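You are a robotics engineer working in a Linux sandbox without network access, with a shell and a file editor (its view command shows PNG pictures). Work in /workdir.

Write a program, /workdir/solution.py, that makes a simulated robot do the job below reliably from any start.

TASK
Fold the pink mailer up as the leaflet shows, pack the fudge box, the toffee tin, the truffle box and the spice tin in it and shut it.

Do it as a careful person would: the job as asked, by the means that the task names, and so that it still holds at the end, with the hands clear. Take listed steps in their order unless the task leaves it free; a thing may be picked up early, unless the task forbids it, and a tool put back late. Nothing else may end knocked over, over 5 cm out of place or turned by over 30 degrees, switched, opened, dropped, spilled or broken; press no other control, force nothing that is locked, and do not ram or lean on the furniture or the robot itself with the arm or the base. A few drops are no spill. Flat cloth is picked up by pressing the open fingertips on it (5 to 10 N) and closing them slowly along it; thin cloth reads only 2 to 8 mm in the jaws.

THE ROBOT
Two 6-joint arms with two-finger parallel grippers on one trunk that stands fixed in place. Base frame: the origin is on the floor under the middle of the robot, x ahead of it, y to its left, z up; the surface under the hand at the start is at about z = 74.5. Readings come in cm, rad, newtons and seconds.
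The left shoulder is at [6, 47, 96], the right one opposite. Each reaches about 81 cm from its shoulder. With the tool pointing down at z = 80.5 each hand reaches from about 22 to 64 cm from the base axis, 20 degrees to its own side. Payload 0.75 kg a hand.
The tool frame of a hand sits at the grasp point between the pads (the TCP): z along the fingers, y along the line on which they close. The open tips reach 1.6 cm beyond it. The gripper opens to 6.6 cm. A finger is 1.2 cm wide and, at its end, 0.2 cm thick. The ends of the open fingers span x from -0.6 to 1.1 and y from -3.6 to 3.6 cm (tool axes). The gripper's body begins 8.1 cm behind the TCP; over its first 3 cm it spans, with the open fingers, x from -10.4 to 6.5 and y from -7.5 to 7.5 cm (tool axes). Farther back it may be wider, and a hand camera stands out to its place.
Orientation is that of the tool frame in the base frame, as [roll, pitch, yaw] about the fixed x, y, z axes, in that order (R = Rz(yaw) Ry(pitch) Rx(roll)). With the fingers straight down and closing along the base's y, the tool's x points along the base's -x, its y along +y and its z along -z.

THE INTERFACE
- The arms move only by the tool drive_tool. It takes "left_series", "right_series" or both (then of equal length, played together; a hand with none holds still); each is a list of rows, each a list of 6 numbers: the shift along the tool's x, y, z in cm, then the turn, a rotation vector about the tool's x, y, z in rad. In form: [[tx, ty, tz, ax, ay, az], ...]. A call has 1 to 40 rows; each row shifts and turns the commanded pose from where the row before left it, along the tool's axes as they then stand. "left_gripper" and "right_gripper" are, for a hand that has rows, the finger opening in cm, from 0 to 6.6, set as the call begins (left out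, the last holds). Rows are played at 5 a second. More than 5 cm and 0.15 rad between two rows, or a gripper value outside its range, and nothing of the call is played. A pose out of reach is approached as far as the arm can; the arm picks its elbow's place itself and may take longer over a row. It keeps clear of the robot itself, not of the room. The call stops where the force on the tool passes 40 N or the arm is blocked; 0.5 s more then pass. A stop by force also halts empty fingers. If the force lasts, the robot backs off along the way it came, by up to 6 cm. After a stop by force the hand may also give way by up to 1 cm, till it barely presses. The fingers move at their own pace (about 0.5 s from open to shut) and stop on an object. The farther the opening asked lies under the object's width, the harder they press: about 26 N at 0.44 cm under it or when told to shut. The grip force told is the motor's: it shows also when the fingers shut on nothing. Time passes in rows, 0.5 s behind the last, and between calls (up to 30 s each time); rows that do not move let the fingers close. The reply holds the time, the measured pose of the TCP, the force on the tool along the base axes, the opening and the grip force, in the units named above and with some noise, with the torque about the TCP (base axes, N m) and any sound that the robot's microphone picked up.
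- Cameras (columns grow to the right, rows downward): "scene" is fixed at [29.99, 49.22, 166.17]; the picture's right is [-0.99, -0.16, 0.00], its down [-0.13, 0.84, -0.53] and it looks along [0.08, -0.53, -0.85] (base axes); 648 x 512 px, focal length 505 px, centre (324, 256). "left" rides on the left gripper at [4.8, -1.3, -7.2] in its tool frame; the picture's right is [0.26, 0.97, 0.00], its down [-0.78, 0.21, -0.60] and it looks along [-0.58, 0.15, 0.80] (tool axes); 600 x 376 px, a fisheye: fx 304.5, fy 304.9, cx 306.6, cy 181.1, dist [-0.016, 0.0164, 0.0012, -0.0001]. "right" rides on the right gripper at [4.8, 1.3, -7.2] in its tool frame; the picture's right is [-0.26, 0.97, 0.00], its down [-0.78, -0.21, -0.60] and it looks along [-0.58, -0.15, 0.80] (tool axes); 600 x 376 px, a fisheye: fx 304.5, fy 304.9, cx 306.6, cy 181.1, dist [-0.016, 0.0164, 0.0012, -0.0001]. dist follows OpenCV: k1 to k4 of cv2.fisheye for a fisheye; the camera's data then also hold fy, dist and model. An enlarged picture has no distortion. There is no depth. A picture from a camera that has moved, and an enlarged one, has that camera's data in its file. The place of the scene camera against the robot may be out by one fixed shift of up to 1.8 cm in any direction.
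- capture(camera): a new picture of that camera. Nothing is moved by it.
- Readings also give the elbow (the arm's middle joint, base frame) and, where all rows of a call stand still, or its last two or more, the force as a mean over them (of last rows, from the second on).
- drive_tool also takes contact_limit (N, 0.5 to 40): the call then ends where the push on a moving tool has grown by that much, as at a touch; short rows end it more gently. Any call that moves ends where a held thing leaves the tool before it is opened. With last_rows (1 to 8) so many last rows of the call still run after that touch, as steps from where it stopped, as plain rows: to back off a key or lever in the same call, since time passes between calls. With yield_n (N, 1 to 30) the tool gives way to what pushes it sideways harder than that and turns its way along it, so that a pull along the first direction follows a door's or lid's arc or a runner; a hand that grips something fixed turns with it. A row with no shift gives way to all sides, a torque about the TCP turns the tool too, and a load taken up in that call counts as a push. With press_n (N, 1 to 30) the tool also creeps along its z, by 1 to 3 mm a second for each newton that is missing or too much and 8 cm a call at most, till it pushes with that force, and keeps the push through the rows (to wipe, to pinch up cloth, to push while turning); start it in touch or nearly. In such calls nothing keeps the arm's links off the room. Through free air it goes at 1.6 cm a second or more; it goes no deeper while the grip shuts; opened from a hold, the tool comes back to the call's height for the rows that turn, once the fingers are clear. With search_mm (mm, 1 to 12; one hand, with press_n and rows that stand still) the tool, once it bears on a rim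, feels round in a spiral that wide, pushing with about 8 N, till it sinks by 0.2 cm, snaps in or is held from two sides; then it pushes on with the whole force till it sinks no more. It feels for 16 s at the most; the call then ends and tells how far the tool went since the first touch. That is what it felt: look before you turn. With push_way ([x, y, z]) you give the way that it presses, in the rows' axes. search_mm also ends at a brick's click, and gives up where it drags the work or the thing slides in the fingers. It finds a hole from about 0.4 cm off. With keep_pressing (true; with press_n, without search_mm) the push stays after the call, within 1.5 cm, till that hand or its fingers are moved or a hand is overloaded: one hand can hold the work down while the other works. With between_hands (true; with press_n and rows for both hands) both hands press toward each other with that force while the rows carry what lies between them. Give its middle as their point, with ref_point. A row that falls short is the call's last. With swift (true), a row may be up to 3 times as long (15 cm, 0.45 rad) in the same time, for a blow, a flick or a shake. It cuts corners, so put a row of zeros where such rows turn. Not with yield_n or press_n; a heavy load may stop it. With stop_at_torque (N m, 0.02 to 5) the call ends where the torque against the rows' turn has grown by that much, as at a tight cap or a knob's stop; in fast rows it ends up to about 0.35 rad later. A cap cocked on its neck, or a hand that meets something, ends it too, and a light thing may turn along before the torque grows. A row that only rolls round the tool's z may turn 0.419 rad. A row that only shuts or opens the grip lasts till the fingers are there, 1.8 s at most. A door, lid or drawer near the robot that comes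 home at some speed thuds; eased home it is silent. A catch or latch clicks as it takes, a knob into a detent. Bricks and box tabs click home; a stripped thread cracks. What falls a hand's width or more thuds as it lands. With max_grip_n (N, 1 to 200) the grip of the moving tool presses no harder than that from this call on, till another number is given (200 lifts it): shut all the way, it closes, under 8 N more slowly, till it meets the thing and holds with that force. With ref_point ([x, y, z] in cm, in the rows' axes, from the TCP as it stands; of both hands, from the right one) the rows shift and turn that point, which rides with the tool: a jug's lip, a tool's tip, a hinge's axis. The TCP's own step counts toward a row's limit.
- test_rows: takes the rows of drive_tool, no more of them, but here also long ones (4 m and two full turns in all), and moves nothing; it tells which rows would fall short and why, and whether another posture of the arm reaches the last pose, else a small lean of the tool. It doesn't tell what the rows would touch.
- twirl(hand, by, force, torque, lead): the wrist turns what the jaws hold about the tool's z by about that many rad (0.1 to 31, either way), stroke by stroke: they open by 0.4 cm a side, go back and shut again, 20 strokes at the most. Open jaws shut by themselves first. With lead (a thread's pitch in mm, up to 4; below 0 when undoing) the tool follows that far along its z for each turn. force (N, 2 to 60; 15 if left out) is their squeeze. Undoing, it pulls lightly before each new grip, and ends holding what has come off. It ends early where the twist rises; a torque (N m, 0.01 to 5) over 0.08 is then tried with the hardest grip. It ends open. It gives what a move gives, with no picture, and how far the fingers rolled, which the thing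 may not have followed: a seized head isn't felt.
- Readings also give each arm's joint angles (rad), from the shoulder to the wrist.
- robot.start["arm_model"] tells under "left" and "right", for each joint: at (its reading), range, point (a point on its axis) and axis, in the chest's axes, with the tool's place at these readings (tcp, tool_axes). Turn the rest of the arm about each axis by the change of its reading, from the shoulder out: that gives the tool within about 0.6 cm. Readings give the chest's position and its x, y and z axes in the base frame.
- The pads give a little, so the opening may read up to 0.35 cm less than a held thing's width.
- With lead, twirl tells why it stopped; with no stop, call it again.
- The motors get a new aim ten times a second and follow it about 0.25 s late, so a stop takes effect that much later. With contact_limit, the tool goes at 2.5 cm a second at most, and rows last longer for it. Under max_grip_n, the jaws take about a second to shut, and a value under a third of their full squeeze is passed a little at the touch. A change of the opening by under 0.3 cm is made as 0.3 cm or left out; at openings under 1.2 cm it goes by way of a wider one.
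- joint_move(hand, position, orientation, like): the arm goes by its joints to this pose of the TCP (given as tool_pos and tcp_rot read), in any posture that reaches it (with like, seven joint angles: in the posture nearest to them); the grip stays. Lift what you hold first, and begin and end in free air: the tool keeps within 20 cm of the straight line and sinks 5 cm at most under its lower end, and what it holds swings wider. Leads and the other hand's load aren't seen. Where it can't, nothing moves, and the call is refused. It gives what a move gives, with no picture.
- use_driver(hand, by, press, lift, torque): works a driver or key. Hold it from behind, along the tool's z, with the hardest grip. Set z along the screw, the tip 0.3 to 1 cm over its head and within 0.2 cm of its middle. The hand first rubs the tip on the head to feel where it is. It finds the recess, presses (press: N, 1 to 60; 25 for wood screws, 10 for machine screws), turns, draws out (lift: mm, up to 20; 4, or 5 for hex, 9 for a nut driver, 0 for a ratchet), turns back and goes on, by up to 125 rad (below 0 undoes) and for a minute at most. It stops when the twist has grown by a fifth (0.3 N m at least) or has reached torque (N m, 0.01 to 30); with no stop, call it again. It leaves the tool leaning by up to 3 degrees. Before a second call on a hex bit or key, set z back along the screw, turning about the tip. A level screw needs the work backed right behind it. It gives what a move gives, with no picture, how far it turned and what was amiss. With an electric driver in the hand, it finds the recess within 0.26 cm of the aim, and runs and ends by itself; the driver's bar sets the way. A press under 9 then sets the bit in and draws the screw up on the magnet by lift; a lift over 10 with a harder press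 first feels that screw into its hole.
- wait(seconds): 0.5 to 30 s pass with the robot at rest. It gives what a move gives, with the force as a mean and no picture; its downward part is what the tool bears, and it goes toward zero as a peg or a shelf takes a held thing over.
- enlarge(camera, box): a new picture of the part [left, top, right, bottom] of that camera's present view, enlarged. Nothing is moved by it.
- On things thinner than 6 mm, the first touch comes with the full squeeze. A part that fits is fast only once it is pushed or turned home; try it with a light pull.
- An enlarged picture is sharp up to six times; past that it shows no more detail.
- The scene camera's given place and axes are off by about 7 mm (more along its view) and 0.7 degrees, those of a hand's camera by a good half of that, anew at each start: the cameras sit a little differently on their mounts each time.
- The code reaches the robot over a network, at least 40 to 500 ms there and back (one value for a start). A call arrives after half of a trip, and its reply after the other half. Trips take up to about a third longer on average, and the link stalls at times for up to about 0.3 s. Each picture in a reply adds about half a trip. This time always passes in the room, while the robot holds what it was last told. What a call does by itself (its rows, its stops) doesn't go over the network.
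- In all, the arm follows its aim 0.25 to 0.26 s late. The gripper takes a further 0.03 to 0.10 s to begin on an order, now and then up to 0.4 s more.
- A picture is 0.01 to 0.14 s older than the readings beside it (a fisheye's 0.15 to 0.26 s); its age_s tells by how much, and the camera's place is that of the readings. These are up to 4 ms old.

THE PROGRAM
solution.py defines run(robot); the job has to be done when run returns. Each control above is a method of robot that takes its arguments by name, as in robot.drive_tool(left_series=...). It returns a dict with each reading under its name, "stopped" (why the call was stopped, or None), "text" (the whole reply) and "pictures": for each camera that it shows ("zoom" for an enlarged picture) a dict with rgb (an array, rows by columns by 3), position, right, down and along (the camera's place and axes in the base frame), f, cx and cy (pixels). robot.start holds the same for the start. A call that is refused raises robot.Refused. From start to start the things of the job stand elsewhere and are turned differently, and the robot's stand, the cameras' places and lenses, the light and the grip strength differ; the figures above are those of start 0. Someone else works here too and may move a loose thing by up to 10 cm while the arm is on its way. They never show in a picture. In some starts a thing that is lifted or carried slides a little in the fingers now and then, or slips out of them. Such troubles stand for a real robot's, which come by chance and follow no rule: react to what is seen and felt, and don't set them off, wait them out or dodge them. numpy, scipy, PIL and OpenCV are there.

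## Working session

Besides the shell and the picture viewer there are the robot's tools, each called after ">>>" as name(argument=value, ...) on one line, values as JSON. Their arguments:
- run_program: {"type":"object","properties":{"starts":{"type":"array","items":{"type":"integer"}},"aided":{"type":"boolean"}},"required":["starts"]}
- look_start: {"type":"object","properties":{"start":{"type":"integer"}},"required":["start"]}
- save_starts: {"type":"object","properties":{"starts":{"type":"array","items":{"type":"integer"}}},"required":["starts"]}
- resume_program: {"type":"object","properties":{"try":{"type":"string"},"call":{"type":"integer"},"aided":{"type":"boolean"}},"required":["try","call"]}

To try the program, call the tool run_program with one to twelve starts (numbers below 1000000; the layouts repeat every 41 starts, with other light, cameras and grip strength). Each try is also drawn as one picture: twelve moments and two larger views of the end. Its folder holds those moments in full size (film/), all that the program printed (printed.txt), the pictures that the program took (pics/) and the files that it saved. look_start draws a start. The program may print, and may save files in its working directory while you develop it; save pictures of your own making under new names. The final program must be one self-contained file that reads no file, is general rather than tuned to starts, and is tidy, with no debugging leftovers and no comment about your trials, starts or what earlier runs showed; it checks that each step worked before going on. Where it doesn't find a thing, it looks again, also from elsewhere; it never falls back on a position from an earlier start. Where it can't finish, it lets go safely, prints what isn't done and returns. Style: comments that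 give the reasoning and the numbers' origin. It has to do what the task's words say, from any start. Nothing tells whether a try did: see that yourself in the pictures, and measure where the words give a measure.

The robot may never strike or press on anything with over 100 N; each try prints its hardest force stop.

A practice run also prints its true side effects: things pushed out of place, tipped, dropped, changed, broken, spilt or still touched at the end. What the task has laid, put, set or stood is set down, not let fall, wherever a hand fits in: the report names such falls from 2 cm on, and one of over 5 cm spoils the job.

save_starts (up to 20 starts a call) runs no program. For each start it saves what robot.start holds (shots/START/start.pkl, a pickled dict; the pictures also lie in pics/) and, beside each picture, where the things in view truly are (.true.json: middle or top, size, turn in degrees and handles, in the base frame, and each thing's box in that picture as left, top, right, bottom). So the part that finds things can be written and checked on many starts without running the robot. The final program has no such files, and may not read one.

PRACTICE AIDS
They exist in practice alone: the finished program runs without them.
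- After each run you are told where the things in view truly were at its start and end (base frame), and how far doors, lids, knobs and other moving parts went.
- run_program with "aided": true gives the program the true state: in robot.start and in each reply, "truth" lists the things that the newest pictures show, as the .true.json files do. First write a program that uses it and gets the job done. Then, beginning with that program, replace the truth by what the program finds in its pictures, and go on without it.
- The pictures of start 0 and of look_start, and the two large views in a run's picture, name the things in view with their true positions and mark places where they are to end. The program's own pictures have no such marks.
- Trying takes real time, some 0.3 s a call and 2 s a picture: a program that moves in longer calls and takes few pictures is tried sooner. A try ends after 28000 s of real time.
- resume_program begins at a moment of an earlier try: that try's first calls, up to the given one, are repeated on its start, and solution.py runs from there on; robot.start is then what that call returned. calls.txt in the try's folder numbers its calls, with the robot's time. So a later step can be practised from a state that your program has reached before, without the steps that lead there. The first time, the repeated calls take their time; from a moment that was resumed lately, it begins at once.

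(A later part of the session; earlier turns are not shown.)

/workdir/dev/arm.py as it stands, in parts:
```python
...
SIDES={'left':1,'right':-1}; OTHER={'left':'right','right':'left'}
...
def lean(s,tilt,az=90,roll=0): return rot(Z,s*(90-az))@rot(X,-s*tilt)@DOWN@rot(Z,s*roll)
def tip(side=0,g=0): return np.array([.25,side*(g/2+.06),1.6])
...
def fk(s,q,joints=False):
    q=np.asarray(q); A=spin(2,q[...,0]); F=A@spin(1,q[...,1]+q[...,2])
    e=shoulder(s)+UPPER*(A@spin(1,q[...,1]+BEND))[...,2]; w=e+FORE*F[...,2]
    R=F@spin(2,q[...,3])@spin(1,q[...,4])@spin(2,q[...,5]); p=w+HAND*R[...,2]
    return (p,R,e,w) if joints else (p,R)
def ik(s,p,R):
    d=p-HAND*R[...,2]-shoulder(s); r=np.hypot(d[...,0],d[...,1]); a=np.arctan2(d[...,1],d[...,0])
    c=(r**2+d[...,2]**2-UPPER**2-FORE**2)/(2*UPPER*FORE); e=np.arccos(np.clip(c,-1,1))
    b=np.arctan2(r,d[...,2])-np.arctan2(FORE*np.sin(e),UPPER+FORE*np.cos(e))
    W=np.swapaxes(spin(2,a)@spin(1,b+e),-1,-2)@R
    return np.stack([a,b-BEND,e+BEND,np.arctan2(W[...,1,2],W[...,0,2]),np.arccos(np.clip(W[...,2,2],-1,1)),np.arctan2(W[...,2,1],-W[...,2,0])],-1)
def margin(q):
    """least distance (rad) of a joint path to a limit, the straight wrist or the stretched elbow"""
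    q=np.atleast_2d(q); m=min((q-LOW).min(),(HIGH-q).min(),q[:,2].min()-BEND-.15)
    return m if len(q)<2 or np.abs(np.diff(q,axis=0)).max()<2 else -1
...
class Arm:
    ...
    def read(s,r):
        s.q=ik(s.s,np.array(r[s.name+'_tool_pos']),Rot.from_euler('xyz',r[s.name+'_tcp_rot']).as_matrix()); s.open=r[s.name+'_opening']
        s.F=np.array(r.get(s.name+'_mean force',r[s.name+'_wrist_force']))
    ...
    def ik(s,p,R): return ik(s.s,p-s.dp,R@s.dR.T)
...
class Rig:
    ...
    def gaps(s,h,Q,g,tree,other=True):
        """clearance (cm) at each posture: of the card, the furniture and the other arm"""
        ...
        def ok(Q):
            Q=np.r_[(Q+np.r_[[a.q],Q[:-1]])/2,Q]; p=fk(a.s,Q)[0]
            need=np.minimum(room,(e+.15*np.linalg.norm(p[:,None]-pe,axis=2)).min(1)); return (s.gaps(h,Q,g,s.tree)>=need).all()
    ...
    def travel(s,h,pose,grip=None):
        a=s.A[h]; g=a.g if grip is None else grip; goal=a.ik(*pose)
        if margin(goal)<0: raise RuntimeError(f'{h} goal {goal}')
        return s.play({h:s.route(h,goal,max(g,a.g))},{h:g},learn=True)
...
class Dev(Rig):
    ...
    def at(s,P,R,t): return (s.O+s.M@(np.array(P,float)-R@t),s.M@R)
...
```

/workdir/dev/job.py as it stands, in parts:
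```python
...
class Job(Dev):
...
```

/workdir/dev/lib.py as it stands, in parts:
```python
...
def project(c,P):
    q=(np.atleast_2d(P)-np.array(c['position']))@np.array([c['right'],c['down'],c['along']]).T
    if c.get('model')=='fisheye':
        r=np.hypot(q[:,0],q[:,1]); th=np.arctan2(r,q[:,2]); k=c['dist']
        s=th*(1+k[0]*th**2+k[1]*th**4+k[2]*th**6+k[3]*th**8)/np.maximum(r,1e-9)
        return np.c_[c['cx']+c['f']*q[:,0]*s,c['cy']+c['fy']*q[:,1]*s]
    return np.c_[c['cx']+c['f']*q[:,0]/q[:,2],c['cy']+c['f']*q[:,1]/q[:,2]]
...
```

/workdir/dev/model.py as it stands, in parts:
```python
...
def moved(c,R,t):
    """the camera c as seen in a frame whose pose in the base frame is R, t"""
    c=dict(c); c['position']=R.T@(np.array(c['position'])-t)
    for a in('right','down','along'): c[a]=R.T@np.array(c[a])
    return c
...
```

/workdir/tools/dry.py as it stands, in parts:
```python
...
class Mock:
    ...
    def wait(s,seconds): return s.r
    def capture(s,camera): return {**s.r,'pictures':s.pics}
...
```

```bash
cd /workdir; cat dev/job.py
```

```text
from arm import *
def leans(s,tilts,azs,rolls): return np.array([lean(s,t,a,r) for r in rolls for t in tilts for a in azs])
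def scoop(out,tilt,along,flip):
    """open hand whose outer finger stands lowest; out is the level direction to that finger"""
    out=unit(out); e=np.cross(Z,out); return rot(out,-along)@rot(e,tilt)@np.c_[-flip*np.cross(out,Z),flip*out,-Z]
BOX=np.array([[np.min(PANELS[n][3],0),np.max(PANELS[n][3],0)] for n in NAMES])
def card_gap(P,ang):
    """distance of points (mailer frame) from the nearest panel"""
    F=frames(ang); d=np.full(P.shape[:-1],99.)
    for n,(lo,hi) in zip(NAMES,BOX):
        R,t=F[n]; q=(P-t)@R; e=np.maximum(np.maximum(lo-q[...,:2],q[...,:2]-hi),0)
        if n[1:]=='WG': e[...,0]=np.maximum(e[...,0],.7*(np.abs(q[...,1])-q[...,0]+2.5))
        d=np.minimum(d,np.sqrt((e**2).sum(-1)+(q[...,2]-T/2)**2)-T/2)
    return d
def ball_gap(A,ra,B,rb):
    """A: (n, a, 3) against B: (b, 3)"""
    c=B.mean(0); A=(A-c).astype(np.float32); B=(B-c).astype(np.float32)
    d=np.sqrt(np.maximum((A**2).sum(-1)[...,None]+(B**2).sum(-1)-2*A@B.T,0)); return ((d-rb).min(-1)-ra).min(-1)
def point(n,ang,P): R,t=frames(ang)[n]; return R@np.array(P,float)+t
class Job(Dev):
    held=None; split=[]
    def rate(s,h,P,Rs,ts,g,angs,bare=4.,sink=0):
        """P (n,k,3) tip points, Rs (n,k,3,3), ts (n,k,3); returns the room (cm) of each of the n ways, and its balls"""
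        a=s.A[h]; R=s.M@Rs; Q=a.ik(s.O+P@s.M.T-np.einsum('nkij,nkj->nki',R,ts),R); n,k=Q.shape[:2]
        m=np.minimum(np.minimum(Q-LOW,HIGH-Q).min((1,2)),Q[...,2].min(1)-BEND-.15)
        if k>1: m=np.where(np.abs(np.diff(Q,axis=1)).max((1,2))<1.2,m,-1)
        B,r=arm_balls(a.s,Q.reshape(-1,6),g); B=B.reshape(n,k,len(r),3)+a.dp
        own=np.r_[hand_balls(a.s,g)[:,:3],np.full((6,3),99)]; near=(np.linalg.norm(own-ts[:,:,None],axis=3)<bare)*9.
        L=(B-s.O)@s.M
        card=np.min([(card_gap(L[:,min(i,k-1)],{**s.ang,**ang})-r+near[:,min(i,k-1)]).min(1) for i,ang in enumerate(angs)],0)
        fixed=(np.minimum(B[...,2]-74.5+(np.abs(own[:,2])<6)*9,np.hypot(np.maximum(B[...,0]-18.3,0),np.maximum(B[...,2]-81.4-sink,0)))-r).min((1,2))
        return np.c_[card+.8,fixed+.3,12*m],B.reshape(n,-1,3),np.tile(r,k)
    def plan(s,h,P,Rs,ts,g,angs,spots=None,bare=4.,cost=0,also=[],sink=0):
        """the way of holding the working hand, and the other hand's place, that leave the most room"""
        Rs=np.asarray(Rs); Rs=Rs if Rs.ndim==4 else Rs[:,None]; n,k=len(Rs),np.shape(P)[-2]; o=OTHER[h]; b=s.A[o]
        P,Rs,ts=np.broadcast_to(P,(n,k,3)),np.broadcast_to(Rs,(n,k,3,3)),np.broadcast_to(ts,(n,k,3))
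        parts,B,r=s.rate(h,P,Rs,ts,g,angs,bare,sink); room=parts.min(1); cost=np.broadcast_to(cost,n); soft=lambda d:-np.exp(-d/1.2)
        if spots is None: i=np.argmax(soft(parts).sum(1)-cost); print('  plan',i,parts[i]); return i,None
        H=[(p,t,az,ro) for p in spots for t,az in [(0,90)]+[(t,az) for t in(13,25,33,40) for az in range(10,200,30)] for ro in(0,-45,45,-90,90)]
        Hp=np.array([x[0] for x in H],float); HR=np.array([lean(b.s,*x[1:]) for x in H])
        hp,HB,hr=s.rate(o,Hp[:,None],HR[:,None],np.broadcast_to(tip(),(len(H),1,3)),0,list(angs)+also,2.2,2)
        hs=soft(hp).sum(1)-np.array([x[1] for x in H])*.002-np.repeat(np.arange(len(spots)),len(H)//len(spots))*.06
        if s.held and s.held[0]==o:
            hs+=.25*((np.abs(Hp-s.held[1]).max(1)<1e-6)&(np.abs(HR-s.held[2]).max((1,2))<1e-6))
        keep=np.flatnonzero(hp.min(1)>0); best=(-1e9,)
        for i in np.argsort(cost-soft(parts).sum(1))[:8]:
            d=ball_gap(HB[keep],hr,B[i],r)-.7; score=soft(parts[i]).sum()-cost[i]+hs[keep]+soft(d); j=score.argmax()
            if score[j]>best[0]: best=(score[j],i,keep[j],d[j])
        _,i,j,d=best; print('  plan',i,parts[i],'hold',H[j],hp[j],f'{d:.1f}')
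        return i,(Hp[j],HR[j])
    def clear(s,h):
        """the hand goes up and to its own side"""
        a=s.A[h]
        if s.held and s.held[0]==h: s.rise(h); s.held=None
        s.travel(h,(np.array([33,a.s*27,92.]),DOWN))
    def hold(s,h,spot,F=20):
        if s.held and s.held[0]==h and np.allclose(s.held[1],spot[0]) and np.allclose(s.held[2],spot[1]): return
        if s.held: s.rise(s.held[0]); s.held=None
        a,o=s.A[h],s.A[OTHER[h]]; q=a.ik(*s.at(spot[0]+1.5*Z,spot[1],tip()))
        if s.gaps(h,q,0,cKDTree([[0,0,0]]))[0]<s.gaps(h,q,0,cKDTree([[0,0,0]]),False)[0]-.01 or o.pose()[0][1]*o.s<8: s.clear(o.name)
        s.press({h:spot},F); s.held=(h,*spot)
    def follow(s,h,P,Rs,t,step=1.5,grip=None,**kw):
        k=len(P); Rs=np.broadcast_to(Rs,(k,3,3)); t=np.broadcast_to(t,(k,3))
        return s.stroke(h,[s.at(p,R,x) for p,R,x in zip(P,Rs,t)],step,grip,**kw)
    def lift(s,h,edges,out,span,spots,angs,height):
        """raises a flat panel by its edge"""
        a=s.A[h]; out=np.array(out,float); G=6.6
        ways=[(np.array(E,float),al,f,tl,y) for E in edges for f in(1,-1) for al in(-10,10,-16,16) for tl,y in((13,10),)]
        Rs=np.array([rot(Z,y*np.sign(al))@scoop(out,tl,al,f) for _,al,f,tl,y in ways])
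        corner=lambda i,g:tip(ways[i][2],g)-.5*np.sign(Rs[i][2,0])*X
        P=np.array([[E+out*.9+Z*3,E+out*.9,E-out*1.6+Z*height] for E,*_ in ways]); ts=np.array([[corner(i,g) for g in(G,G,3.6)] for i in range(len(ways))])
        i,spot=s.plan(h,P,Rs,ts,G,[{},{},angs],spots,cost=[abs(w[1])*.01+(w[3]<13)*.06+(w[4]>12)*.03 for w in ways],bare=7.2,sink=1.3); E,al,f=ways[i][:3]; R=Rs[i]; t=ts[i,0]; print('  lift',ways[i])
        if spot: s.hold(OTHER[h],spot)
        s.edge(h,E,out,span,R,f,height)
    def edge(s,h,E,out,span,R,f,height,N=4.5,shift=1.1,quiet=False):
        a=s.A[h]; corner=lambda g:tip(f,g)-.5*np.sign(np.round(R[2,0],2))*X; t=corner(6.6)
        s.travel(h,s.at(E+out*.9+Z*3,R,t),6.6); s.follow(h,[E+out*.7+.7*Z],R,t,1); band=(a.qc-a.q)[1]
        tell=lambda tag:s.peek(f'{tag} {a.open}',h,corner(a.open))
        at=lambda q:(lambda p,Q:s.M.T@(p+Q@t))(*a.pose(q)); J=np.array([at(a.q+1e-4*e)-at(a.q) for e in np.eye(6)])*1e4; e=np.eye(6)
        s.play({h:a.qc+np.outer(np.linspace(.25,1,4),e[1])*(s.where(h,t)[2]+.9)/-J[1,2]},raw=True)
        p,Q=a.pose(); q=a.ik(p-s.M@out*shift,Q); s.play({h:np.array([(q+a.q)/2,q])+e[1]*(band+.010)},{h:1.6},raw=True,hold=3,max_grip_n=N)
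        lag=a.qc-a.q; lag[1]=band+.007; s.play({h:(a.q+lag)[None]},raw=True,hold=0); tell('in'); lag=a.qc-a.q; lag[1]=-.025
        p,Q=a.pose(); arc=[a.ik(p+s.M@(Z*z-out*(span-np.sqrt(span**2-z*z))),Q) for z in np.linspace(0,height,int(height/.35)+1)]
        Q=np.array([a.q+lag+e[1]*.015]+[q+lag for q in arc])
        for q in np.split(Q,s.split): s.play({h:q},raw=True,hold=0); tell('up')
        p,Q=a.pose(); s.play({h:a.line([(p+s.M@(out*1.5+Z*1.5),Q)],1)},{h:6.6},max_grip_n=200,hold=0)
        if not quiet: tell('off')
    def peek(s,tag,h,t,w=70):
        a=s.A[h]; c=s.robot.start.get('pictures',{}).get(h) or pickle.load(open('/workdir/shots/5/start.pkl','rb'))['pictures'][h]
        c=dict(c,position=np.array([4.8,-1.3*a.s,-7.2]),right=[.26*a.s,.97,0],down=[-.78,.21*a.s,-.6],along=[-.58,.15*a.s,.8]); x,y=project(c,t)[0]
        s.truth=s.robot.enlarge(camera=h,box=[int(max(0,x-1.4*w)),int(max(0,y-w)),int(min(600,x+1.4*w)),int(min(376,y+w))]).get('truth'); O,M=s.O,s.M; s.absorb(); s.O,s.M=O,M; seen={short(t['name']) for t in s.truth or []}
        print(tag,((a.q-a.qc)*1e3).astype(int),s.where(h,t),a.F.round(),s.angs(seen))
    def raise_lid(b,h):
        a=b.A[h]; s=a.s; n='LR'[s<0]+'WG'; g=2.4; spots=[(0,-3*s,.3),(3,-3*s,.3),(3,-7*s,.3),(-3.5,-7*s,.3)]
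        b.lift(h,[(17.6,13.05*s,0)],(0,s,0),4.9,[(17.6,-s*v,.3) for v in(-3,0,3,6)]+[(14,-3*s,.3)],{n:40},3.2)
        B=(15,30,45,60); W=lambda x:point(n,{'BW':x,n:45},(18,10.3*s,.15))
        P=np.array([(18,15.5*s,3),(18,14.6*s,.4),(18,11.6*s,.35),W(0)]+[W(x) for x in B]); t=np.array([tip(s,g)]*3+[tip()]*5)
        angs=[{},{},{n:20},{n:45}]+[{'BW':x,n:45} for x in B]
        Rs=np.array([[rot(Y,-x)@lean(s,45,90,0)@rot(Y,y) for x in(0,0,0,0)+B] for y in(0,-10,10)])
        i,spot=b.plan(h,P,Rs,t,g,angs,spots,bare=6,cost=[0,.2,.2]); R=Rs[i]
        b.hold(OTHER[h],spot); b.travel(h,b.at(P[0],R[0],t[0]),g)
        b.follow(h,P[1:4],R[1:4],t[1:4],.8); b.peek('under',h,tip())
        b.play({h:a.qd[None]},{h:0}); b.peek(f'pinch {a.open}',h,tip())
        b.follow(h,P[4:],R[4:],t[4:],1.5); b.peek('up',h,tip())
        b.follow(h,P[[6,5]],R[[6,5]],t[4],1.5); b.play({h:a.qd[None]},{h:4}); p,Q=a.pose(); b.stroke(h,[(p-6*Q[:,2],Q)],2); b.look('off',P=(12,0,4),rad=9)
    def sweep_lid(b,h):
        a=b.A[h]; s=a.s; t=tip(s,6.6); lid=b.ang['LID']; B=(8,20,35,55,75,90,103)
        L=lambda x,l,w,v=6.2:point('LID',{'BW':x,'LID':l},(22.5,v*s,w))
        P=np.array([(23,11*s,3.5),(23,10*s,.45),(22.7,6.6*s,.45)]+[L(x,lid+min(x,9),-1.1) for x in B]); angs=[{}]*3+[{'BW':x,'LID':lid+min(x,14)} for x in B]
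        Rs=np.array([[rot(Z,s*y)@rot(Y,-min(k*x+lid*(x>0),top))@lean(s,min(45+x,62),90,0) for x in(0,0,0)+B] for y in(0,10,20) for k,top in((.6,58),(.5,45))])
        i,spot=b.plan(h,P,Rs,t,6.6,angs,[b.held[1],(-3.5,-7*s,.3),(3,-12*s,.3),(2,-17.5*s,.3)],bare=7,cost=np.arange(6)*.05); R=Rs[i]
        b.hold(OTHER[h],spot); b.travel(h,b.at(P[0],R[0],t),6.6); b.follow(h,P[1:3],R[1],t,.9); b.look('under',h,t,P=(14,0,2),rad=6)
        b.follow(h,P[3:],R[3:],t,2.5); b.look('up',h,t,P=(6,0,4),rad=6)
        b.follow(h,[L(75,lid,-1.5),L(45,lid,-3),L(45,lid,-3,18)],R[[-3,-4,-4]],t,2.5); b.look('off',P=(7,0,3),rad=4)
    def settle(b,goal):
        if b.held: b.rise(b.held[0]); b.held=None
        for h in SIDES: b.clear(h)
        spots={h:(np.array([1,17.5*s,.3]),b.M.T@DOWN) for h,s in SIDES.items()}; b.press(spots,10); t=tip(); Q={}
        w=turn_vec(b.M.T)[2]; d=goal-b.O; k=int(max(np.linalg.norm(d)/.8,abs(w)/.04))+2
        for h,a in b.A.items():
            p,R=a.pose(); Q[h]=np.array([loaded(a.s,a.ik(b.O+f*d+spin(2,f*w)@(p-b.O),spin(2,f*w)@R)[None],-10*Z+3*unit(d),t)[0] for f in np.linspace(0,1,k)])
        b.play(Q); b.rise(*SIDES); b.look('settled',P=(7,0,3),rad=6)
    def front_wall(b,h):
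        a=b.A[h]; s=a.s; n='LR'[s<0]+'FE'; g=5; spots=[(1,-3*s,.3),(3,-3*s,.3),(3,-7*s,.3),(-3.5,-7*s,.3)]
        if b.ang[n]<15: b.lift(h,[(-8.3,14.23*s,0)],(0,s,0),5.23,spots,{n:40},3.2)
        B=(15,30,46); W=lambda x:point(n,{'FW':x,n:47},(-8.6,11.5*s,.15))
        P=np.array([(-8.6,18.5*s,2.5),(-8.6,17.6*s,.55),(-8.6,12.6*s,.55),W(0)]+[W(x) for x in B]); t=np.array([tip(s,g)]*3+[tip()]*4)
        angs=[{},{},{n:20},{n:45}]+[{'FW':x,n:45} for x in B]
        ys=(0,-10,10,-20,20,-30,30); Rs=np.array([[rot(Y,x)@lean(s,43,90,0)@rot(Y,y)@rot(Z,f) for x in(0,0,0,0)+B] for f in(0,) for y in ys])
        i,spot=b.plan(h,P,Rs,t,g,angs,[b.held[1]]+spots,bare=6,cost=np.abs(ys)*.01); R=Rs[i]
        b.hold(OTHER[h],spot); b.travel(h,b.at(P[0],R[0],t[0]),g)
        b.follow(h,P[1:3],R[1:3],t[1:3],1.); b.peek('under',h,t[0])
        b.follow(h,P[3:4],R[3:4],t[3:4],.7,grip=0); b.peek(f'pinch {a.open}',h,tip())
        b.follow(h,P[4:],R[4:],t[4:],1.); b.peek('up',h,tip())
        b.follow(h,P[[5]],R[[5]],t[4],1.5); b.play({h:a.qd[None]},{h:3}); p,Q=a.pose(); b.stroke(h,[(p-6*Q[:,2],Q)],2); b.look('off',P=(-8,8*s,2),rad=6)
    def over_front(b,h,top=147):
        a=b.A[h]; s=a.s; fw=b.ang['FW']; assert fw>10; g=6.6; v=4.5*s
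        edge=lambda x:point('FW',{'FW':x},(-11.48,v,0)); d=min(1.7,edge(fw)[2]-.4); low=lambda x:edge(x)+d*np.array([.22,0,-.97])+.25*X
        K=[x for x in(fw,)+tuple(range(25,140,12))+(top,) if x==fw or x>fw+5]
        P=[low(fw)+[-1.3,0,2],low(fw)-1.2*X]+[low(x) if x<77 else point('FW',{'FW':x},(-9.9,v,0)) for x in K]
        angs=[{},{}]+[{'FW':x} for x in K]
        ways=[(f,al,tl) for f in(1,-1) for al in(0,-10,10,-20,20,-30,30) for tl in(13,7)]
        Rs=np.array([[scoop(-X,tl,al,f)]*len(P) for f,al,tl in ways]); ts=np.array([[tip(f,g)]*len(P) for f,al,tl in ways])
        i,spot=b.plan(h,np.array(P),Rs,ts,g,angs,[(3,-3*s,.3),(3,-7*s,.3)],bare=7.2,cost=[.1*(w[2]<10) for w in ways]); R=Rs[i,0]; t=ts[i,0]; print(ways[i])
        b.hold(OTHER[h],spot); b.travel(h,b.at(P[0],R,t),g)
        for j in range(1,len(P),3):
            b.follow(h,P[j:j+3],R,t,1.,hold=0); b.peek(angs[j:j+3][-1],h,t)
        b.follow(h,[point('FW',{'FW':x},(-9.9,v,-.8)) for x in(120,95,70)]+[(-9.5,v,8)],R,t,2); b.peek('off',h,t); b.robot.wait(seconds=3); b.look('later',P=(-6,0,3),rad=5)
    def push(b,h,P,Rs,angs,spots,g=0,ts=tip(),step=1.5,peeks=(),names=None,**kw):
        P=np.array(P,float); i,spot=b.plan(h,P,Rs,ts,g,angs,spots,**kw); R=np.broadcast_to(np.asarray(Rs)[i],(len(P),3,3)); t=np.broadcast_to(ts,(len(Rs),len(P),3))[i]
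        if names: print('  way',names[i])
        if spot: b.hold(OTHER[h],spot)
        assert not b.r['stopped']; b.travel(h,b.at(P[0],R[0],t[0]),g); j=1
        for k in list(peeks)+[len(P)-1]:
            assert b.follow(h,P[j:k+1],R[j:k+1],t[j:k+1],step); j=k+1
            b.ang.update({n:float(x) for n,x in angs[k].items()}); b.look(f'{k} {[int(x) for x in angs[k].values()]}',h,t[k],P=P[k]*[1,.7,.7],rad=8,keep=k<len(P)-1)
    def over_back(b,h):
        s=b.A[h].s; bw,lid=b.ang['BW'],b.ang['LID']
        K=[(bw,lid,21.5,16,-4.5,62),(bw,lid,21.5,5.5,-4,62),(bw+4,lid+3,21,5.5,-.5,62),(55,22,21,5.5,-.5,62),(70,24,21,5.5,-.5,62),(85,24,21,5.5,-.5,62),(100,22,21,5.5,-.5,62),
           (115,20,19,3,-.3,40),(130,15,16,3,-.3,40),(145,5,12,3,-.3,40),(160,0,10.3,3,-.3,40),(172,0,10.3,3,-.3,40)]+[(x,0,10.3,5.5,-.3,40) for x in(150,125,100,80,68)]+[(68,0,10.3,20,-3,45)]
        P=[point('LID',{'BW':x,'LID':l},(u,v*s,w)) for x,l,u,v,w,_ in K]; angs=[{'BW':min(max(x,85*(i>11)),145),'LID':l if i<10 else lid} for i,(x,l,*_) in enumerate(K)]
        ways=[(az,az2,ro) for az in(90,100,110) for az2 in(100,115,130) for ro in(0,)]
        Rs=[[lean(s,k[5],az if k[5]>50 else az2,ro) for k in K] for az,az2,ro in ways]
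        b.push(h,P,Rs,angs,[(2,-17.5*s,.3),(0,-13*s,.3)],step=2,peeks=(6,9,10,11),names=ways,bare=6)
    def fold_ear(b,h,e,top=165,spots=0):
        s=b.A[h].s; n='LR'[s<0]+e; d=1 if e=='BE' else -1; e0=b.ang[n]
        K=[(e0,3.2,8,-2),(e0,3.2,4,-1.6)]+[(x,np.interp(x,[20,100],[3,1.7]),np.interp(x,[60,110],[3.8,4.3]),-.2) for x in np.linspace(e0+5,top,9)]+[(x,2,4.3,-.2) for x in(130,100,70)]+[(60,4,8,-1.5)]
        P=[point(n,{**b.ang,n:x},(d*(5.65+r),s*(9+l),w)) for x,r,l,w in K]; angs=[{n:max(k[0],85*(i>10))} for i,k in enumerate(K)]
        ways=[(tl,az,az2,ro) for tl in(52,40,30) for az in(90,105) for az2 in(90,70,50) for ro in(0,90,-90)]
        Rs=[[lean(s,tl,90+d*(np.interp(k[0],[30,150],[az,az2])-90),ro) for k in K] for tl,az,az2,ro in ways]
        b.push(h,P,Rs,angs,[(0,-3*s,.3),(0,-7*s,.3),(2,-13*s,.3)] if spots==0 else spots,step=1.2,peeks=(6,10),names=ways,bare=4)
    def side_up(b,h):
        s=b.A[h].s; n='LR'[s<0]
        b.lift(h,[(0,21.35*s,0)],(0,s,0),9,[(0,-3*s,.3),(0,0,.3),(0,3*s,.3)],{n+'OW':20,n+'WT':10,n+'IW':10},5.)
        b.look('side',P=(0,12*s,2),rad=7)
    def grab_front(b,h,F=12):
        a=b.A[h]; s=a.s; v=4.5*s; top=point('FW',b.ang,(-11.5,v,0)); u=min(top[0]+2,-5.65)
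        ways=[(tl,ro) for tl in(15,25,35) for ro in(90,-90)]; Rs=np.array([lean(s,tl,90,ro) for tl,ro in ways])
        P=np.array([[np.array([u,v,1.6])-R[:,2]*6,(u,v,1.6),(-5.65,v,1.6)] for R in Rs])
        i,_=b.plan(h,P,Rs,tip(),6.6,[{},{},{}],bare=9,cost=[abs(w[0]-25)*.02 for w in ways]); print(ways[i]); R=Rs[i]
        if b.held: b.rise(b.held[0]); b.held=None
        b.travel(h,b.at(P[i,0],R,tip()),6.6); b.follow(h,P[i,1:2],R,tip(),1.5); b.follow(h,P[i,2:],R,tip(),.6,grip=0,hold=3)
        b.ang['FW']=90; b.look(f'pinch {a.open}',h,tip(),P=(-4,0,3),rad=8)
        b.play({h:loaded(s,a.q[None],-F*Z,tip())}); b.look(f'pressed {a.open}',h,tip(),P=(-4,0,3),rad=8)
    def roll(b,h,g=5.4):
        a=b.A[h]; s=a.s; n='LR'[s<0]
        K=np.array([(24,2.5,40),(23.5,.6,40),(20.5,.6,40),(19,1.6,40),(17.5,4,40),(15,7,40),(12,8.6,40),
           (10,9,40),(7.5,8.6,38),(5.6,7.2,32),(5.2,5.6,22),(5.6,4,12),(6.1,2.8,3),(8.95-g/2,2,0)])
        P=np.c_[0*K[:,0],K[:,0]*s,K[:,1]]; R=np.array([lean(s,x) for x in K[:,2]]); t=np.array([tip()]*7+[tip(-s,g)]*7)
        tell=lambda k:b.look(f'{k} {a.open}',h,t[k],P=(0,9*s,4),rad=7,keep=True)
        b.travel(h,b.at(P[0],R[0],t[0]),0); j=1
        for k in(4,6,8,9,10,11,13):
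            assert b.follow(h,P[j:k+1],R[j:k+1],t[j:k+1],1.,grip=g if j>6 else None); j=k+1; tell(k)
        b.play({h:a.qd[None]},{h:0},hold=4); tell(k)
        b.play({h:a.qd[None]},{h:4},hold=2); tell(k); b.rise(h,by=8); b.look('off',P=(0,9*s,4),rad=7)
    def thread(b,h,P,Rs,ts,gs,angs,bare=4.,cost=0,stiff=3.,sink=0):
        """for each way point one of the n ways, so that the hand keeps room and turns little"""
        a=b.A[h]; n,k=np.shape(Rs)[:2]; P,ts,gs=np.broadcast_to(P,(n,k,3)),np.broadcast_to(ts,(n,k,3)),np.broadcast_to(gs,k); Rs=np.asarray(Rs)
        o=b.A[OTHER[h]]; OB,ro=arm_balls(o.s,o.q,o.g); rated=[b.rate(h,P[:,j:j+1],Rs[:,j:j+1],ts[:,j:j+1],gs[j],angs[j:j+1],bare,sink) for j in range(k)]
        parts=np.array([np.c_[p,ball_gap(B,r,OB[0]+o.dp,ro)-.7] for p,B,r in rated]); C=np.exp(-parts/1.2).sum(2)+cost
        R=b.M@Rs; Q=a.ik(b.O+P@b.M.T-np.einsum('nkij,nkj->nki',R,ts),R); best=C[0]; back=[]
        for j in range(1,k):
            D=best[:,None]+stiff*((Q[:,None,j-1]-Q[None,:,j])**2).sum(2); back.append(D.argmin(0)); best=D.min(0)+C[j]
        I=[best.argmin()]
        for B in back[::-1]: I.insert(0,B[I[0]])
        J=np.arange(k); print('  thread',parts[J,I].min(0)); return I,P[I,J],Rs[I,J],ts[I,J]
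    def turn(b,h,goal,to):
        """pinches the front wall and turns the mailer"""
        a=b.A[h]; s=a.s; best=(-9,); yaw=np.degrees(turn_vec(b.M)[2]); f=np.linspace(0,1,31); d0=(to-yaw)%360
        top=point('FW',b.ang,(-11.5,0,0)); u=min(top[0]+2,-5.65)
        for d in(d0,d0-360):
          for ro in(90,-90):
            for v in(-4,4):
                P=np.array([-5.65,v,2]); R=lean(1,0,90,ro); F=[(b.O+x*(np.r_[goal,74.5]-b.O),rot(Z,yaw+x*d)) for x in f]
                Q=np.array([a.ik(O+M@(P-R@tip()),M@R) for O,M in F]); m=margin(Q); print(int(d),ro,v,round(m,2),end='; ')
                if m>best[0]: best=(m,R,Q,F[-1],P)
        _,R,Q,F,P=best; P0=np.r_[u,P[1:]]
        b.travel(h,b.at(P0-6*R[:,2],R,tip()),6.6); b.follow(h,[P0],R,tip(),1.5); b.follow(h,[P],R,tip(),.6,grip=0,hold=3)
        b.play({h:Q}); b.O,b.M=F; b.let_go(h); b.look(f'turned',P=(0,0,3),rad=14)
    def slide(b,h,d):
        p,R=b.A[h].pose(); b.stroke(h,[(p+d,R)],1.); b.O=b.O+d
    def raise_side(b,h,s):
        K=np.array([(24,2.5,40),(23.5,.6,40),(20.5,.6,40),(19,1.6,40),(17.5,4,40),(15,7,40),(12.5,8.4,40),(11,8.6,40),(15,9,40),(19,9,40)])
        P=np.c_[0*K[:,0],K[:,0]*s,K[:,1]]; R=np.array([lean(s,x) for x in K[:,2]]); t=tip()
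        b.travel(h,b.at(P[0],R[0],t),0); j=1
        for k in(5,7,9):
            assert b.follow(h,P[j:k+1],R[j:k+1],t,1.); j=k+1; b.look(f'{k}',h,t,P=(0,12*s,4),rad=9,keep=k<9)
    def let_go(b,h,g=6.6,by=8):
        a=b.A[h]; b.play({h:a.q[None]},{h:g}); p,Q=a.pose(); b.stroke(h,[(p-by*Q[:,2],Q)],2)
    def back(b,h,y=0):
        a=b.A[h]; s=a.s; v=-6*s; top=point('FW',b.ang,(-11.5,v,0)); u=min(top[0]+2,-5.65); P=np.array([-5.65,v,2.2]); best=(-9,)
        yaw=np.degrees(turn_vec(b.M)[2])%360
        for ro in(90,-90):
            R=lean(-s,35,90,ro); F=[(b.O+x*(np.array([23.15,y,74.5])-b.O),rot(Z,yaw+min(1,2*x)*(180-yaw))) for x in np.linspace(0,1,16)]
            Q=np.array([a.ik(O+M@(P-R@tip()),M@R) for O,M in F]); m=margin(Q); print(ro,round(m,2),(R@[-1,0,0]),end='; ')
            if m>.1 and R[2,0]>best[0]: best=(R[2,0],R,Q,F[-1])
        _,R,Q,F=best
        b.travel(h,b.at(np.array([u,v,2.2])-6*R[:,2],R,tip()),6.6); b.follow(h,[(u,v,2.2)],R,tip(),1.5); b.follow(h,[P],R,tip(),.6,grip=0,hold=3); b.ang['FW']=90
        b.play({h:Q}); b.O,b.M=F; b.ang['BW']=90
        for k in range(2): b.play({h:loaded(s,a.q[None],-10*X-4*Z,tip())},hold=2)
        b.look(f'pressed {a.open}',h,tip(),P=(0,0,3),rad=12)
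    def die(b,h,s):
        a=b.A[h]; n='LR'[s<0]
        K=np.array([(20,4,55,6.6,0),(16,3.5,58,6.6,0),(12.8,3.4,58,6.6,0),(10.9,3.9,57,6.6,2),(9.5,4.3,50,6.6,4),(9.5,4.3,38,3.6,4),(9.55,4.1,22,2.7,4),(9.55,3.4,8,1.9,2),(9.55,2.6,0,1.2,0)])
        C=[(53,20,5),(65,20,5),(85,25,10),(90,30,15),(90,35,25),(90,50,40),(90,65,65),(90,80,80),(90,88,88)]; angs=[{n+'OW':c[0],n+'WT':c[1],n+'IW':c[2]} for c in C]
        ways=[(f,al,u) for f in(0,180) for al in range(0,41,5) for u in(-.5,)]
        P=np.array([np.c_[0*K[:,0]+u,K[:,0]*s,K[:,1]] for f,al,u in ways]); Rs=np.array([[rot(X,-s*x)@rot(Y,-al)@DOWN@rot(Z,f) for x in K[:,2]] for f,al,u in ways])
        ts=np.array([[tip(s if f==0 else -s,x) for x in K[:,3]] for f,al,u in ways])
        I,P,R,t=b.thread(h,P,Rs,ts,K[:,3],angs,bare=9.5); print([ways[i][:2] for i in I])
        tell=lambda k:b.look(f'{k} {a.open}',h,t[k],P=(0,9*s,4),rad=7,keep=True)
        b.travel(h,b.at(P[0],R[0],t[0]),6.6); j=1; last=b.at(P[0],R[0],t[0]); F0=0
        for k in(4,5,6,7,8):
            Q=[]
            for i in range(j,k+1):
                q=a.line([b.at(P[i],R[i],t[i])],1.,last); last=b.at(P[i],R[i],t[i]); Q+=list(loaded(a.s,q,np.outer(np.linspace(K[i-1,4],K[i,4],len(q)+1)[1:],-s*b.M[:,1]),t[i]))
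            assert b.play({h:np.array(Q)},{h:K[k,3]}); j=k+1; tell(k)
        b.play({h:a.qd[None]},{h:0},hold=4); tell(k)
        b.play({h:a.qd[None]},{h:4},hold=2); tell(k); p,Q=a.pose(); b.stroke(h,[(p-8*Q[:,2],Q)],2); b.look('off',P=(0,9*s,4),rad=7)
    def grab_side(b,h,s,u=-1.5,al=35):
        a=b.A[h]; R=rot(Y,-al)@DOWN@rot(Z,180); P=np.array([u,9*s,3.4])
        if margin(a.ik(*b.at(P,R,tip())))<.1: R=rot(Y,-al)@DOWN
        b.travel(h,b.at(P-6*R[:,2],R,tip()),4); b.follow(h,[P],R,tip(),1.5); b.play({h:a.qd[None]},{h:0},hold=3)
        b.play({h:loaded(a.s,a.q[None],-6*Z,tip())}); b.look(f'side {a.open}',h,tip(),P=(0,0,3),rad=12)
    def roll2(b,h,s,first=0,fs=(0,180),als=range(-10,41,5)):
        a=b.A[h]; n='LR'[s<0]; g=3.7
        # inner tip v, w, tilt, opening, load, OW, WT, IW
        K=np.array([(23.5,3,30,0,0,5,8,2),(23,.55,30,0,0,5,8,2),(20.3,.55,30,0,0,5,8,2),(19,1.7,32,0,0,10,12,4),(17.5,4,38,0,0,18,25,10),(15,7,42,0,0,25,40,15),(12.5,8.4,45,0,1,45,40,15),(10,8.6,45,0,2,70,35,12),
          (10,8.6,45,g,2,70,35,12),(8,8.3,45,g,3,90,35,12),(6.8,7.3,44,g,4,90,50,15),(6.2,5.9,30,g,4,90,75,20),(5.8,4.5,14,g,3,90,90,30),(5.7,3.3,3,g,2,90,90,45),(6.4,2.8,0,3,1,90,90,55),(6.4,.9,0,3,1,90,90,65),(8.4,1.2,0,1,0,90,88,88)])
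        if first: K[first,:2]=(11,7.7); K[:first]=K[first]; K[:first,0]+=5; K[:first,1]=7.3
        angs=[{n+'OW':c[5],n+'WT':c[6],n+'IW':c[7]} for c in K]
        ways=[(f,al,u) for f in fs for al in als for u in(1.6,)]
        P=np.array([np.c_[0*K[:,0]+u,K[:,0]*s,K[:,1]] for f,al,u in ways]); Rs=np.array([[rot(X,-s*x)@rot(Y,-al)@DOWN@rot(Z,f) for x in K[:,2]] for f,al,u in ways])
        ts=np.array([[tip(-s if f==0 else s,x) for x in K[:,3]] for f,al,u in ways])
        I,P,R,t=b.thread(h,P,Rs,ts,K[:,3],angs,bare=9.5); print([ways[i][:2] for i in I])
        tell=lambda k:b.peek(f'{k}',h,t[k],w=200)
        b.travel(h,b.at(P[0],R[0],t[0]),K[0,3]); j=1; last=b.at(P[0],R[0],t[0])
        for k in(5,7,9,11,13,14,15,16)[2*bool(first):]:
            Q=[]
            for i in range(j,k+1):
                q=a.line([b.at(P[i],R[i],t[i])],1.,last); last=b.at(P[i],R[i],t[i]); Q+=list(loaded(a.s,q,np.outer(np.linspace(K[i-1,4],K[i,4],len(q)+1)[1:],-s*b.M[:,1]),t[i]))
            assert b.play({h:np.array(Q)},{h:K[k,3]}); j=k+1; tell(k)
        b.play({h:a.qd[None]},{h:0},hold=4); tell(k); print(a.open)
        b.play({h:a.q[None]},{h:4},hold=2); tell(k); p,Q=a.pose(); b.stroke(h,[(p-8*Q[:,2],Q)],2); b.look('off',P=(0,9*s,4),rad=7)
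    def wing(b,sd,om,lam,be=10,tl=0,back=0,r=7.4,l=2.8):
        F=frames({'BW':89,'LID':lam,'LR'[sd<0]+'WG':om})['LR'[sd<0]+'WG']
        z=-np.array([np.cos(np.radians(be)),sd*np.sin(np.radians(be)),0]); R=rot(np.cross(z,Z),tl)@axes(z,y=-sd*Z)
        return b.at(F[0]@(np.array([11.5+r,sd*(8.15+l),.15])-back*z)+F[1],F[0]@R,tip())
    def wings(b):
        lam=b.ang['LID']; om={h:b.ang['LR'[s<0]+'WG'] for h,s in SIDES.items()}
        for h,s in SIDES.items(): b.travel(h,b.wing(s,om[h],lam,back=5),3)
        go=lambda f,xs,**k:b.play({h:b.A[h].ik(*map(np.array,zip(*[f(h,s,x) for x in xs]))) for h,s in SIDES.items()},**k)
        go(lambda h,s,x:b.wing(s,om[h],lam,back=x),(4,3,2,1,0)); b.play({h:a.qd[None] for h,a in b.A.items()},{h:0 for h in SIDES},hold=2)
        tell=lambda tag:b.look(f"{tag} {[a.open for a in b.A.values()]} {b.A['left'].F.round()}",'right',tip(),P=(2,0,9),rad=14,keep=True)
        tell('pinch'); go(lambda h,s,x:b.wing(s,om[h]+x*(97-om[h]),lam,tl=10*x*x),np.linspace(0,1,15)[1:]); tell('folded')
        go(lambda h,s,x:b.wing(s,97,x,tl=10),np.linspace(lam,35,7)[1:]); tell(35)
        go(lambda h,s,x:b.wing(s,97-(x-35)*.2,x,tl=10),np.linspace(35,58,7)[1:]); tell(58)
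        b.play({h:a.q[None] for h,a in b.A.items()},{h:1.5 for h in SIDES},hold=1); tell('open')
        go(lambda h,s,x:b.wing(s,92,52,tl=10,back=x),(1,3,5,8,11)); tell('off')
    def flap(b,sd,ta,lam,back=0,be=-10,d=3.,v=6.6):
        F=frames({'BW':89,'LID':lam,'TF':ta})['TF']
        z=-np.array([np.sin(np.radians(be)),sd*np.cos(np.radians(be)),0]); R=axes(z,y=sd*Z)
        return b.at(F[0]@(np.array([22.42+d,sd*v,.15])-back*z)+F[1],F[0]@R,tip())
    def pack(b,h,name,P,al,tl,width,round_):
        a=b.A[h]; s=a.s; t=tip(); b.zoom(np.array([37,38*s,76.]),14); it=[x for x in b.truth if x['name']==name][0]; c=np.array(it['centre']); best=(-9,)
        for yaw in(np.arange(0,360,20) if round_ else it['yaw']+np.array([0,180])):
            R=rot(Z,yaw)@rot(Y,-al)@DOWN@rot(Z,180); p=np.r_[c[:2],76.1]-R@t; q=a.ik(p,R); m=min(margin(q),.5)-.05*np.abs(q-a.q).sum()
            if m>best[0]: best=(m,p,R,yaw)
        m,p,R,yaw=best; print(name,it['yaw'],yaw,m)
        b.travel(h,(p+6*Z,R),6.6); b.stroke(h,[(p,R)],1.5); b.play({h:a.qd[None]},{h:0},hold=5,max_grip_n=8); print('  grip',a.open,b.r[h+'_gripper_force'])
        b.stroke(h,[(p+8*Z,R)],2); R=rot(X,s*tl)@rot(Y,-al)@DOWN@rot(Z,180); P=np.array([*P,1.1+np.sin(np.radians(tl))*width/2])
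        b.travel(h,b.at(P+[-1.5,0,7.5],R,t)); b.follow(h,[P+[0,0,2.5],P],R,t,1.); b.peek('down',h,t,300)
        b.play({h:a.qd[None]},{h:width+.6},hold=2); p,Q=a.pose(); b.stroke(h,[(p-2*Q[:,2]+Z,Q),(p-6*Q[:,2]+3*Z,Q)],1.5,max_grip_n=200); b.peek('off',h,t,300)
        print([(x['name'],b.M.T@(np.array(x['centre'])-b.O),x['yaw'],x.get('tilt')) for x in b.truth if 'mailer' not in x['name']]); b.absorb(); print(b.info)
    def wings2(b,top=68,k=dict(r=8.1,l=2.1,be=12)):
        lam=b.ang['LID']; om={h:b.ang['LR'[s<0]+'WG'] for h,s in SIDES.items()}; W=lambda *a,**x:b.wing(*a,**x,**k)
        for h,s in SIDES.items(): b.travel(h,W(s,om[h],lam,back=5),3)
        go=lambda f,xs,**k:b.play({h:b.A[h].ik(*map(np.array,zip(*[f(h,s,x) for x in xs]))) for h,s in SIDES.items()},**k)
        go(lambda h,s,x:W(s,om[h],lam,back=x),(4,3,2,1,0)); b.play({h:a.qd[None] for h,a in b.A.items()},{h:0 for h in SIDES},hold=2)
        tell=lambda tag,keep=True:b.look(f"{tag} {[a.open for a in b.A.values()]} {b.A['left'].F.round()}",'right',tip(),P=(2,0,9),rad=14,keep=keep)
        tell('pinch'); go(lambda h,s,x:W(s,om[h]+x*(96-om[h]),lam,tl=10*x*x),np.linspace(0,1,15)[1:]); tell('folded')
        go(lambda h,s,x:W(s,np.interp(x,[35,58],[96,91]),x,tl=10),np.linspace(lam,top,16)[1:]); tell(top)
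        go(lambda h,s,x:W(s,88,x,tl=10),np.linspace(top,37,8)[1:]); tell(37)
        go(lambda h,s,x:W(s,88,37,tl=10),(0,0),grip={h:2.5 for h in SIDES}); tell('open')
        go(lambda h,s,x:W(s,88,37,tl=10,back=x),(1,3,5,8,11)); tell('off',False)
    def wall_hold(b,h,F=14):
        s=b.A[h].s; P=np.array([-2.,9.1*s,6.15]); ways=[(t,az,ro) for t in(25,32,40) for az in(70,90,110,130) for ro in(90,-90,45,-45,0)]
        Rs=np.array([lean(s,*w) for w in ways]); i,_=b.plan(h,P[None],Rs,tip(),0,[{},{'LID':52,'TF':50},{'LID':70,'TF':110}],bare=3.5,cost=[w[0]*.01+(abs(w[2])<90)*.1 for w in ways]); print(ways[i])
        b.press({h:(P,Rs[i])},F); b.peek('held',h,tip(),200)
    def tuck(b,h,k=dict(be=-20,d=2.3,v=6.3)):
        a=b.A[h]; s=a.s; t=tip(); lam=b.ang['LID']
        def tell(tag,keep=True): b.look(f'{tag} {a.open} {a.F.round()}',P=(0,0,8),rad=13,keep=keep)
        b.travel(h,b.flap(s,0,lam,5,**k),6); b.stroke(h,[b.flap(s,0,lam,**k)],1.2); b.stroke(h,[b.flap(s,0,lam+4,**k)],.6,grip=0,hold=2)
        tell('pinch')
        for K in([(5,48),(30,52),(60,52)],[(85,52),(100,52)],[(116,52)],[(116,62)],[(110,70)]):
            b.stroke(h,[b.flap(s,*x,**k) for x in K],1.); tell(K[-1])
        b.peek('in',h,t,300)
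        b.play({h:a.q[None]},{h:2.5}); tell('open'); p,Q=a.pose(); b.stroke(h,[(p-5*Q[:,2],Q)],1.5); tell('off',False)
    def shut(b,h):
        a=b.A[h]; s=a.s; t=tip(); R=lean(s,20); on=lambda l,w:b.at(point('LID',{'BW':89,'LID':l},(20,2*s,-w)),R,t)
        def tell(tag,keep=True): b.look(f'{tag} {a.open} {a.F.round()}',P=(0,0,8),rad=13,keep=keep)
        b.travel(h,on(62,3.5),0); b.stroke(h,[on(l,.1) for l in(68,78,90)],1.); tell('down'); b.play({h:loaded(s,a.q[None],-10*Z,t)}); tell('pressed'); b.rise(h,by=6); tell('end',False)
```

```bash
cd /workdir; ls tools dev | tr '\n' ' '; cat tools/dry.py; cat > solution.py <<'EOF'
import sys; sys.path.insert(0,'/workdir/dev')
from job import *
def run(robot):
    b=Job(robot); rng=np.random.default_rng(int(b.O[0]*10)); D=[]; t=tip()
    T0=b.truth
    for h,s in SIDES.items():
        b.travel(OTHER[h],(np.array([30,-s*33,102.]),DOWN)); a=b.A[h]; n=0; c0=robot.start['pictures'][h]; p0,R0=fk(s,ik(s,np.array(robot.start[h+'_tool_pos']),Rot.from_euler('xyz',robot.start[h+'_tcp_rot']).as_matrix()))
        ct=moved(c0,R0,p0)
        while n<20:
            R=lean(s,rng.uniform(0,62),rng.uniform(10,130),rng.choice([0,0,0,90,-90,180])+rng.uniform(-20,20)); P=np.array([rng.uniform(-8,14),s*rng.uniform(-3,16),rng.uniform(4,14)])
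            p,Q=b.at(P,R,t); q=a.ik(p,Q)
            if margin(q)<.12 or b.gaps(h,q,6.6,b.tree)[0]<2.5: continue
            c=moved(moved(ct,Q.T,-Q.T@p),b.M,b.O); x=project(c,np.c_[EDGE[:,1:3],0*EDGE[:,0]]); ok=(x[:,0]>30)&(x[:,0]<570)&(x[:,1]>10)&(x[:,1]<250)
            if ok.sum()<190: continue
            q0=a.q.copy()
            try: b.travel(h,(p,Q),6.6)
            except RuntimeError: continue
            robot.wait(seconds=.5); r=robot.capture(camera=h); a.read(r); n+=1
            D.append(dict(h=h,q=a.q.copy(),q0=q0,qc=a.qc.copy(),j=r[h+'_joint angles'] if h+'_joint angles' in r else None,pic=r['pictures'][h],F=a.F))
    pickle.dump(dict(D=D,truth=T0,end=r.get('truth'),start={k:v for k,v in robot.start.items()}),open('cal.pkl','wb'))
EOF
sed -i 's/a.read(r); n+=1/n+=1/' solution.py; tools/py tools/dry.py 3 2>&1 | tail -3
```

```text
dev: __pycache__ arm.py cal33.pkl cal35.pkl grip.pkl job.py lib.py lid_p4.py model.py motion.py ops.py plan.py probe.pkl states stiff.pkl  tools: dry.py dry0.py mont.py py ut.py # kinematic dry run: dry.py START|state.pkl  (no physics; catches reach and coding errors)
import sys,pickle,json,runpy,glob,numpy as np
from scipy.spatial.transform import Rotation as Rot
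class Mock:
    class Refused(Exception): pass
    def __init__(s,k):
        if k[0]=='t':  # tCLOCK: the newest saved state at that time
            import os; d=pickle.load(open(max(glob.glob(f'/workdir/dev/states/{k[1:]}_*'),key=os.path.getmtime),'rb')); s.start={**d['r'],'truth':d['truth'],'pictures':{}}
        else:
            s.start=pickle.load(open(f'/workdir/shots/{k}/start.pkl','rb')); tr={}
            for f in glob.glob(f'/workdir/shots/{k}/pics/*.true.json'):
                d=json.load(open(f))
                for t in (d if isinstance(d,list) else d['things']): tr[t['name']]=t
            s.start['truth']=list(tr.values())
        s.r={**s.start,'text':'clock','stopped':None}; s.pics=pickle.load(open('/workdir/shots/5/start.pkl','rb'))['pictures']; s.pics.update(s.start['pictures'])
    def drive_tool(s,**k):
        s.r=dict(s.r)
        for h in('left','right'):
            if h+'_series' in k:
                p=np.array(s.r[h+'_tool_pos']); R=Rot.from_euler('xyz',s.r[h+'_tcp_rot']).as_matrix(); n=len(k[h+'_series'])
                for row in k[h+'_series']: p=p+R@row[:3]; R=R@Rot.from_rotvec(row[3:]).as_matrix()
                s.r[h+'_tool_pos']=list(p); s.r[h+'_tcp_rot']=list(Rot.from_matrix(R).as_euler('xyz'))
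                if h+'_gripper' in k: s.r[h+'_opening']=k[h+'_gripper']
        s.r['clock']=round(s.r['clock']+n/5+.8,1); return s.r
    def wait(s,seconds): return s.r
    def capture(s,camera): return {**s.r,'pictures':s.pics}
    def enlarge(s,camera,box): return {**s.r,'pictures':{'zoom':s.pics[camera]}}
import os; os.chdir('/tmp'); m=Mock(sys.argv[1]); runpy.run_path('/workdir/solution.py')['run'](m); print('dry ok',m.r['clock'])
dry ok 177.2
```

```bash
cd /workdir; tools/py - <<'EOF'
import pickle,numpy as np
for f in('cal33','cal35'):
    d=pickle.load(open(f'dev/{f}.pkl','rb')); print(f,type(d),len(d)); x=d[0] if isinstance(d,list) else list(d.items())[0]
    print(str(x)[:500])
EOF
ls -la dev/*.pkl | cut -c24-; ls runs | head -14 | tr '\n' ' '; sed -i 's/robot.wait(seconds=.5); r=/a.read(robot.wait(seconds=.5)); r=/' solution.py
```

```text
cal33 <class 'dict'> 4
('start', {'stopped': None, 'text': 'clock: 0.0\nleft_tool_pos: [34.15, 9.35, 101.36]\nleft_tcp_rot: [3.129, -0.009, 3.141]\nleft_wrist_force: [-0.4, 0.1, 0.2]\nleft_torque: [-0.01, -0.01, -0.01]\nleft_opening: 6.61\nleft_gripper_force: 0.0\nleft_joint angles: [0.929, 0.407, 0.0, 1.161, 0.0, 1.59, 0.927]\nleft_elbow: [16.4, 33.11, 121.2]\nright_tool_pos: [35.48, -22.16, 104.14]\nright_tcp_rot: [-3.134, -0.007, -3.14]\nright_wrist_force: [-0.8, -0.5, 0.6]\nright_torque: [0.0, 0.0, 0.02]\nright_op
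cal35 <class 'dict'> 4
('start', {'stopped': None, 'text': 'clock: 0.0\nleft_tool_pos: [41.09, 23.27, 100.3]\nleft_tcp_rot: [3.135, -0.009, 3.141]\nleft_wrist_force: [-0.3, -0.5, 0.5]\nleft_torque: [0.01, 0.02, -0.03]\nleft_opening: 6.6\nleft_gripper_force: 0.0\nleft_joint angles: [0.595, 0.236, 0.0, 1.452, 0.0, 1.464, 0.593]\nleft_elbow: [16.6, 39.81, 123.79]\nright_tool_pos: [27.51, -9.15, 107.94]\nright_tcp_rot: [-3.131, -0.003, -3.141]\nright_wrist_force: [0.2, -0.2, -0.5]\nright_torque: [0.04, 0.02, -0.04]\nright
t 22157753 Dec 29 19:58 dev/cal33.pkl
t 22160145 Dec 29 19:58 dev/cal35.pkl
t  5975264 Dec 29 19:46 dev/grip.pkl
t     2975 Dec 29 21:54 dev/probe.pkl
t     4616 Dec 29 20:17 dev/stiff.pkl
002_start1 003_start0 004_start7 005_start7 006_start5 007_start5 008_start5 009_start5 010_start3 010_start5 011_start5 012_start5 013_start5 014_start5 
```

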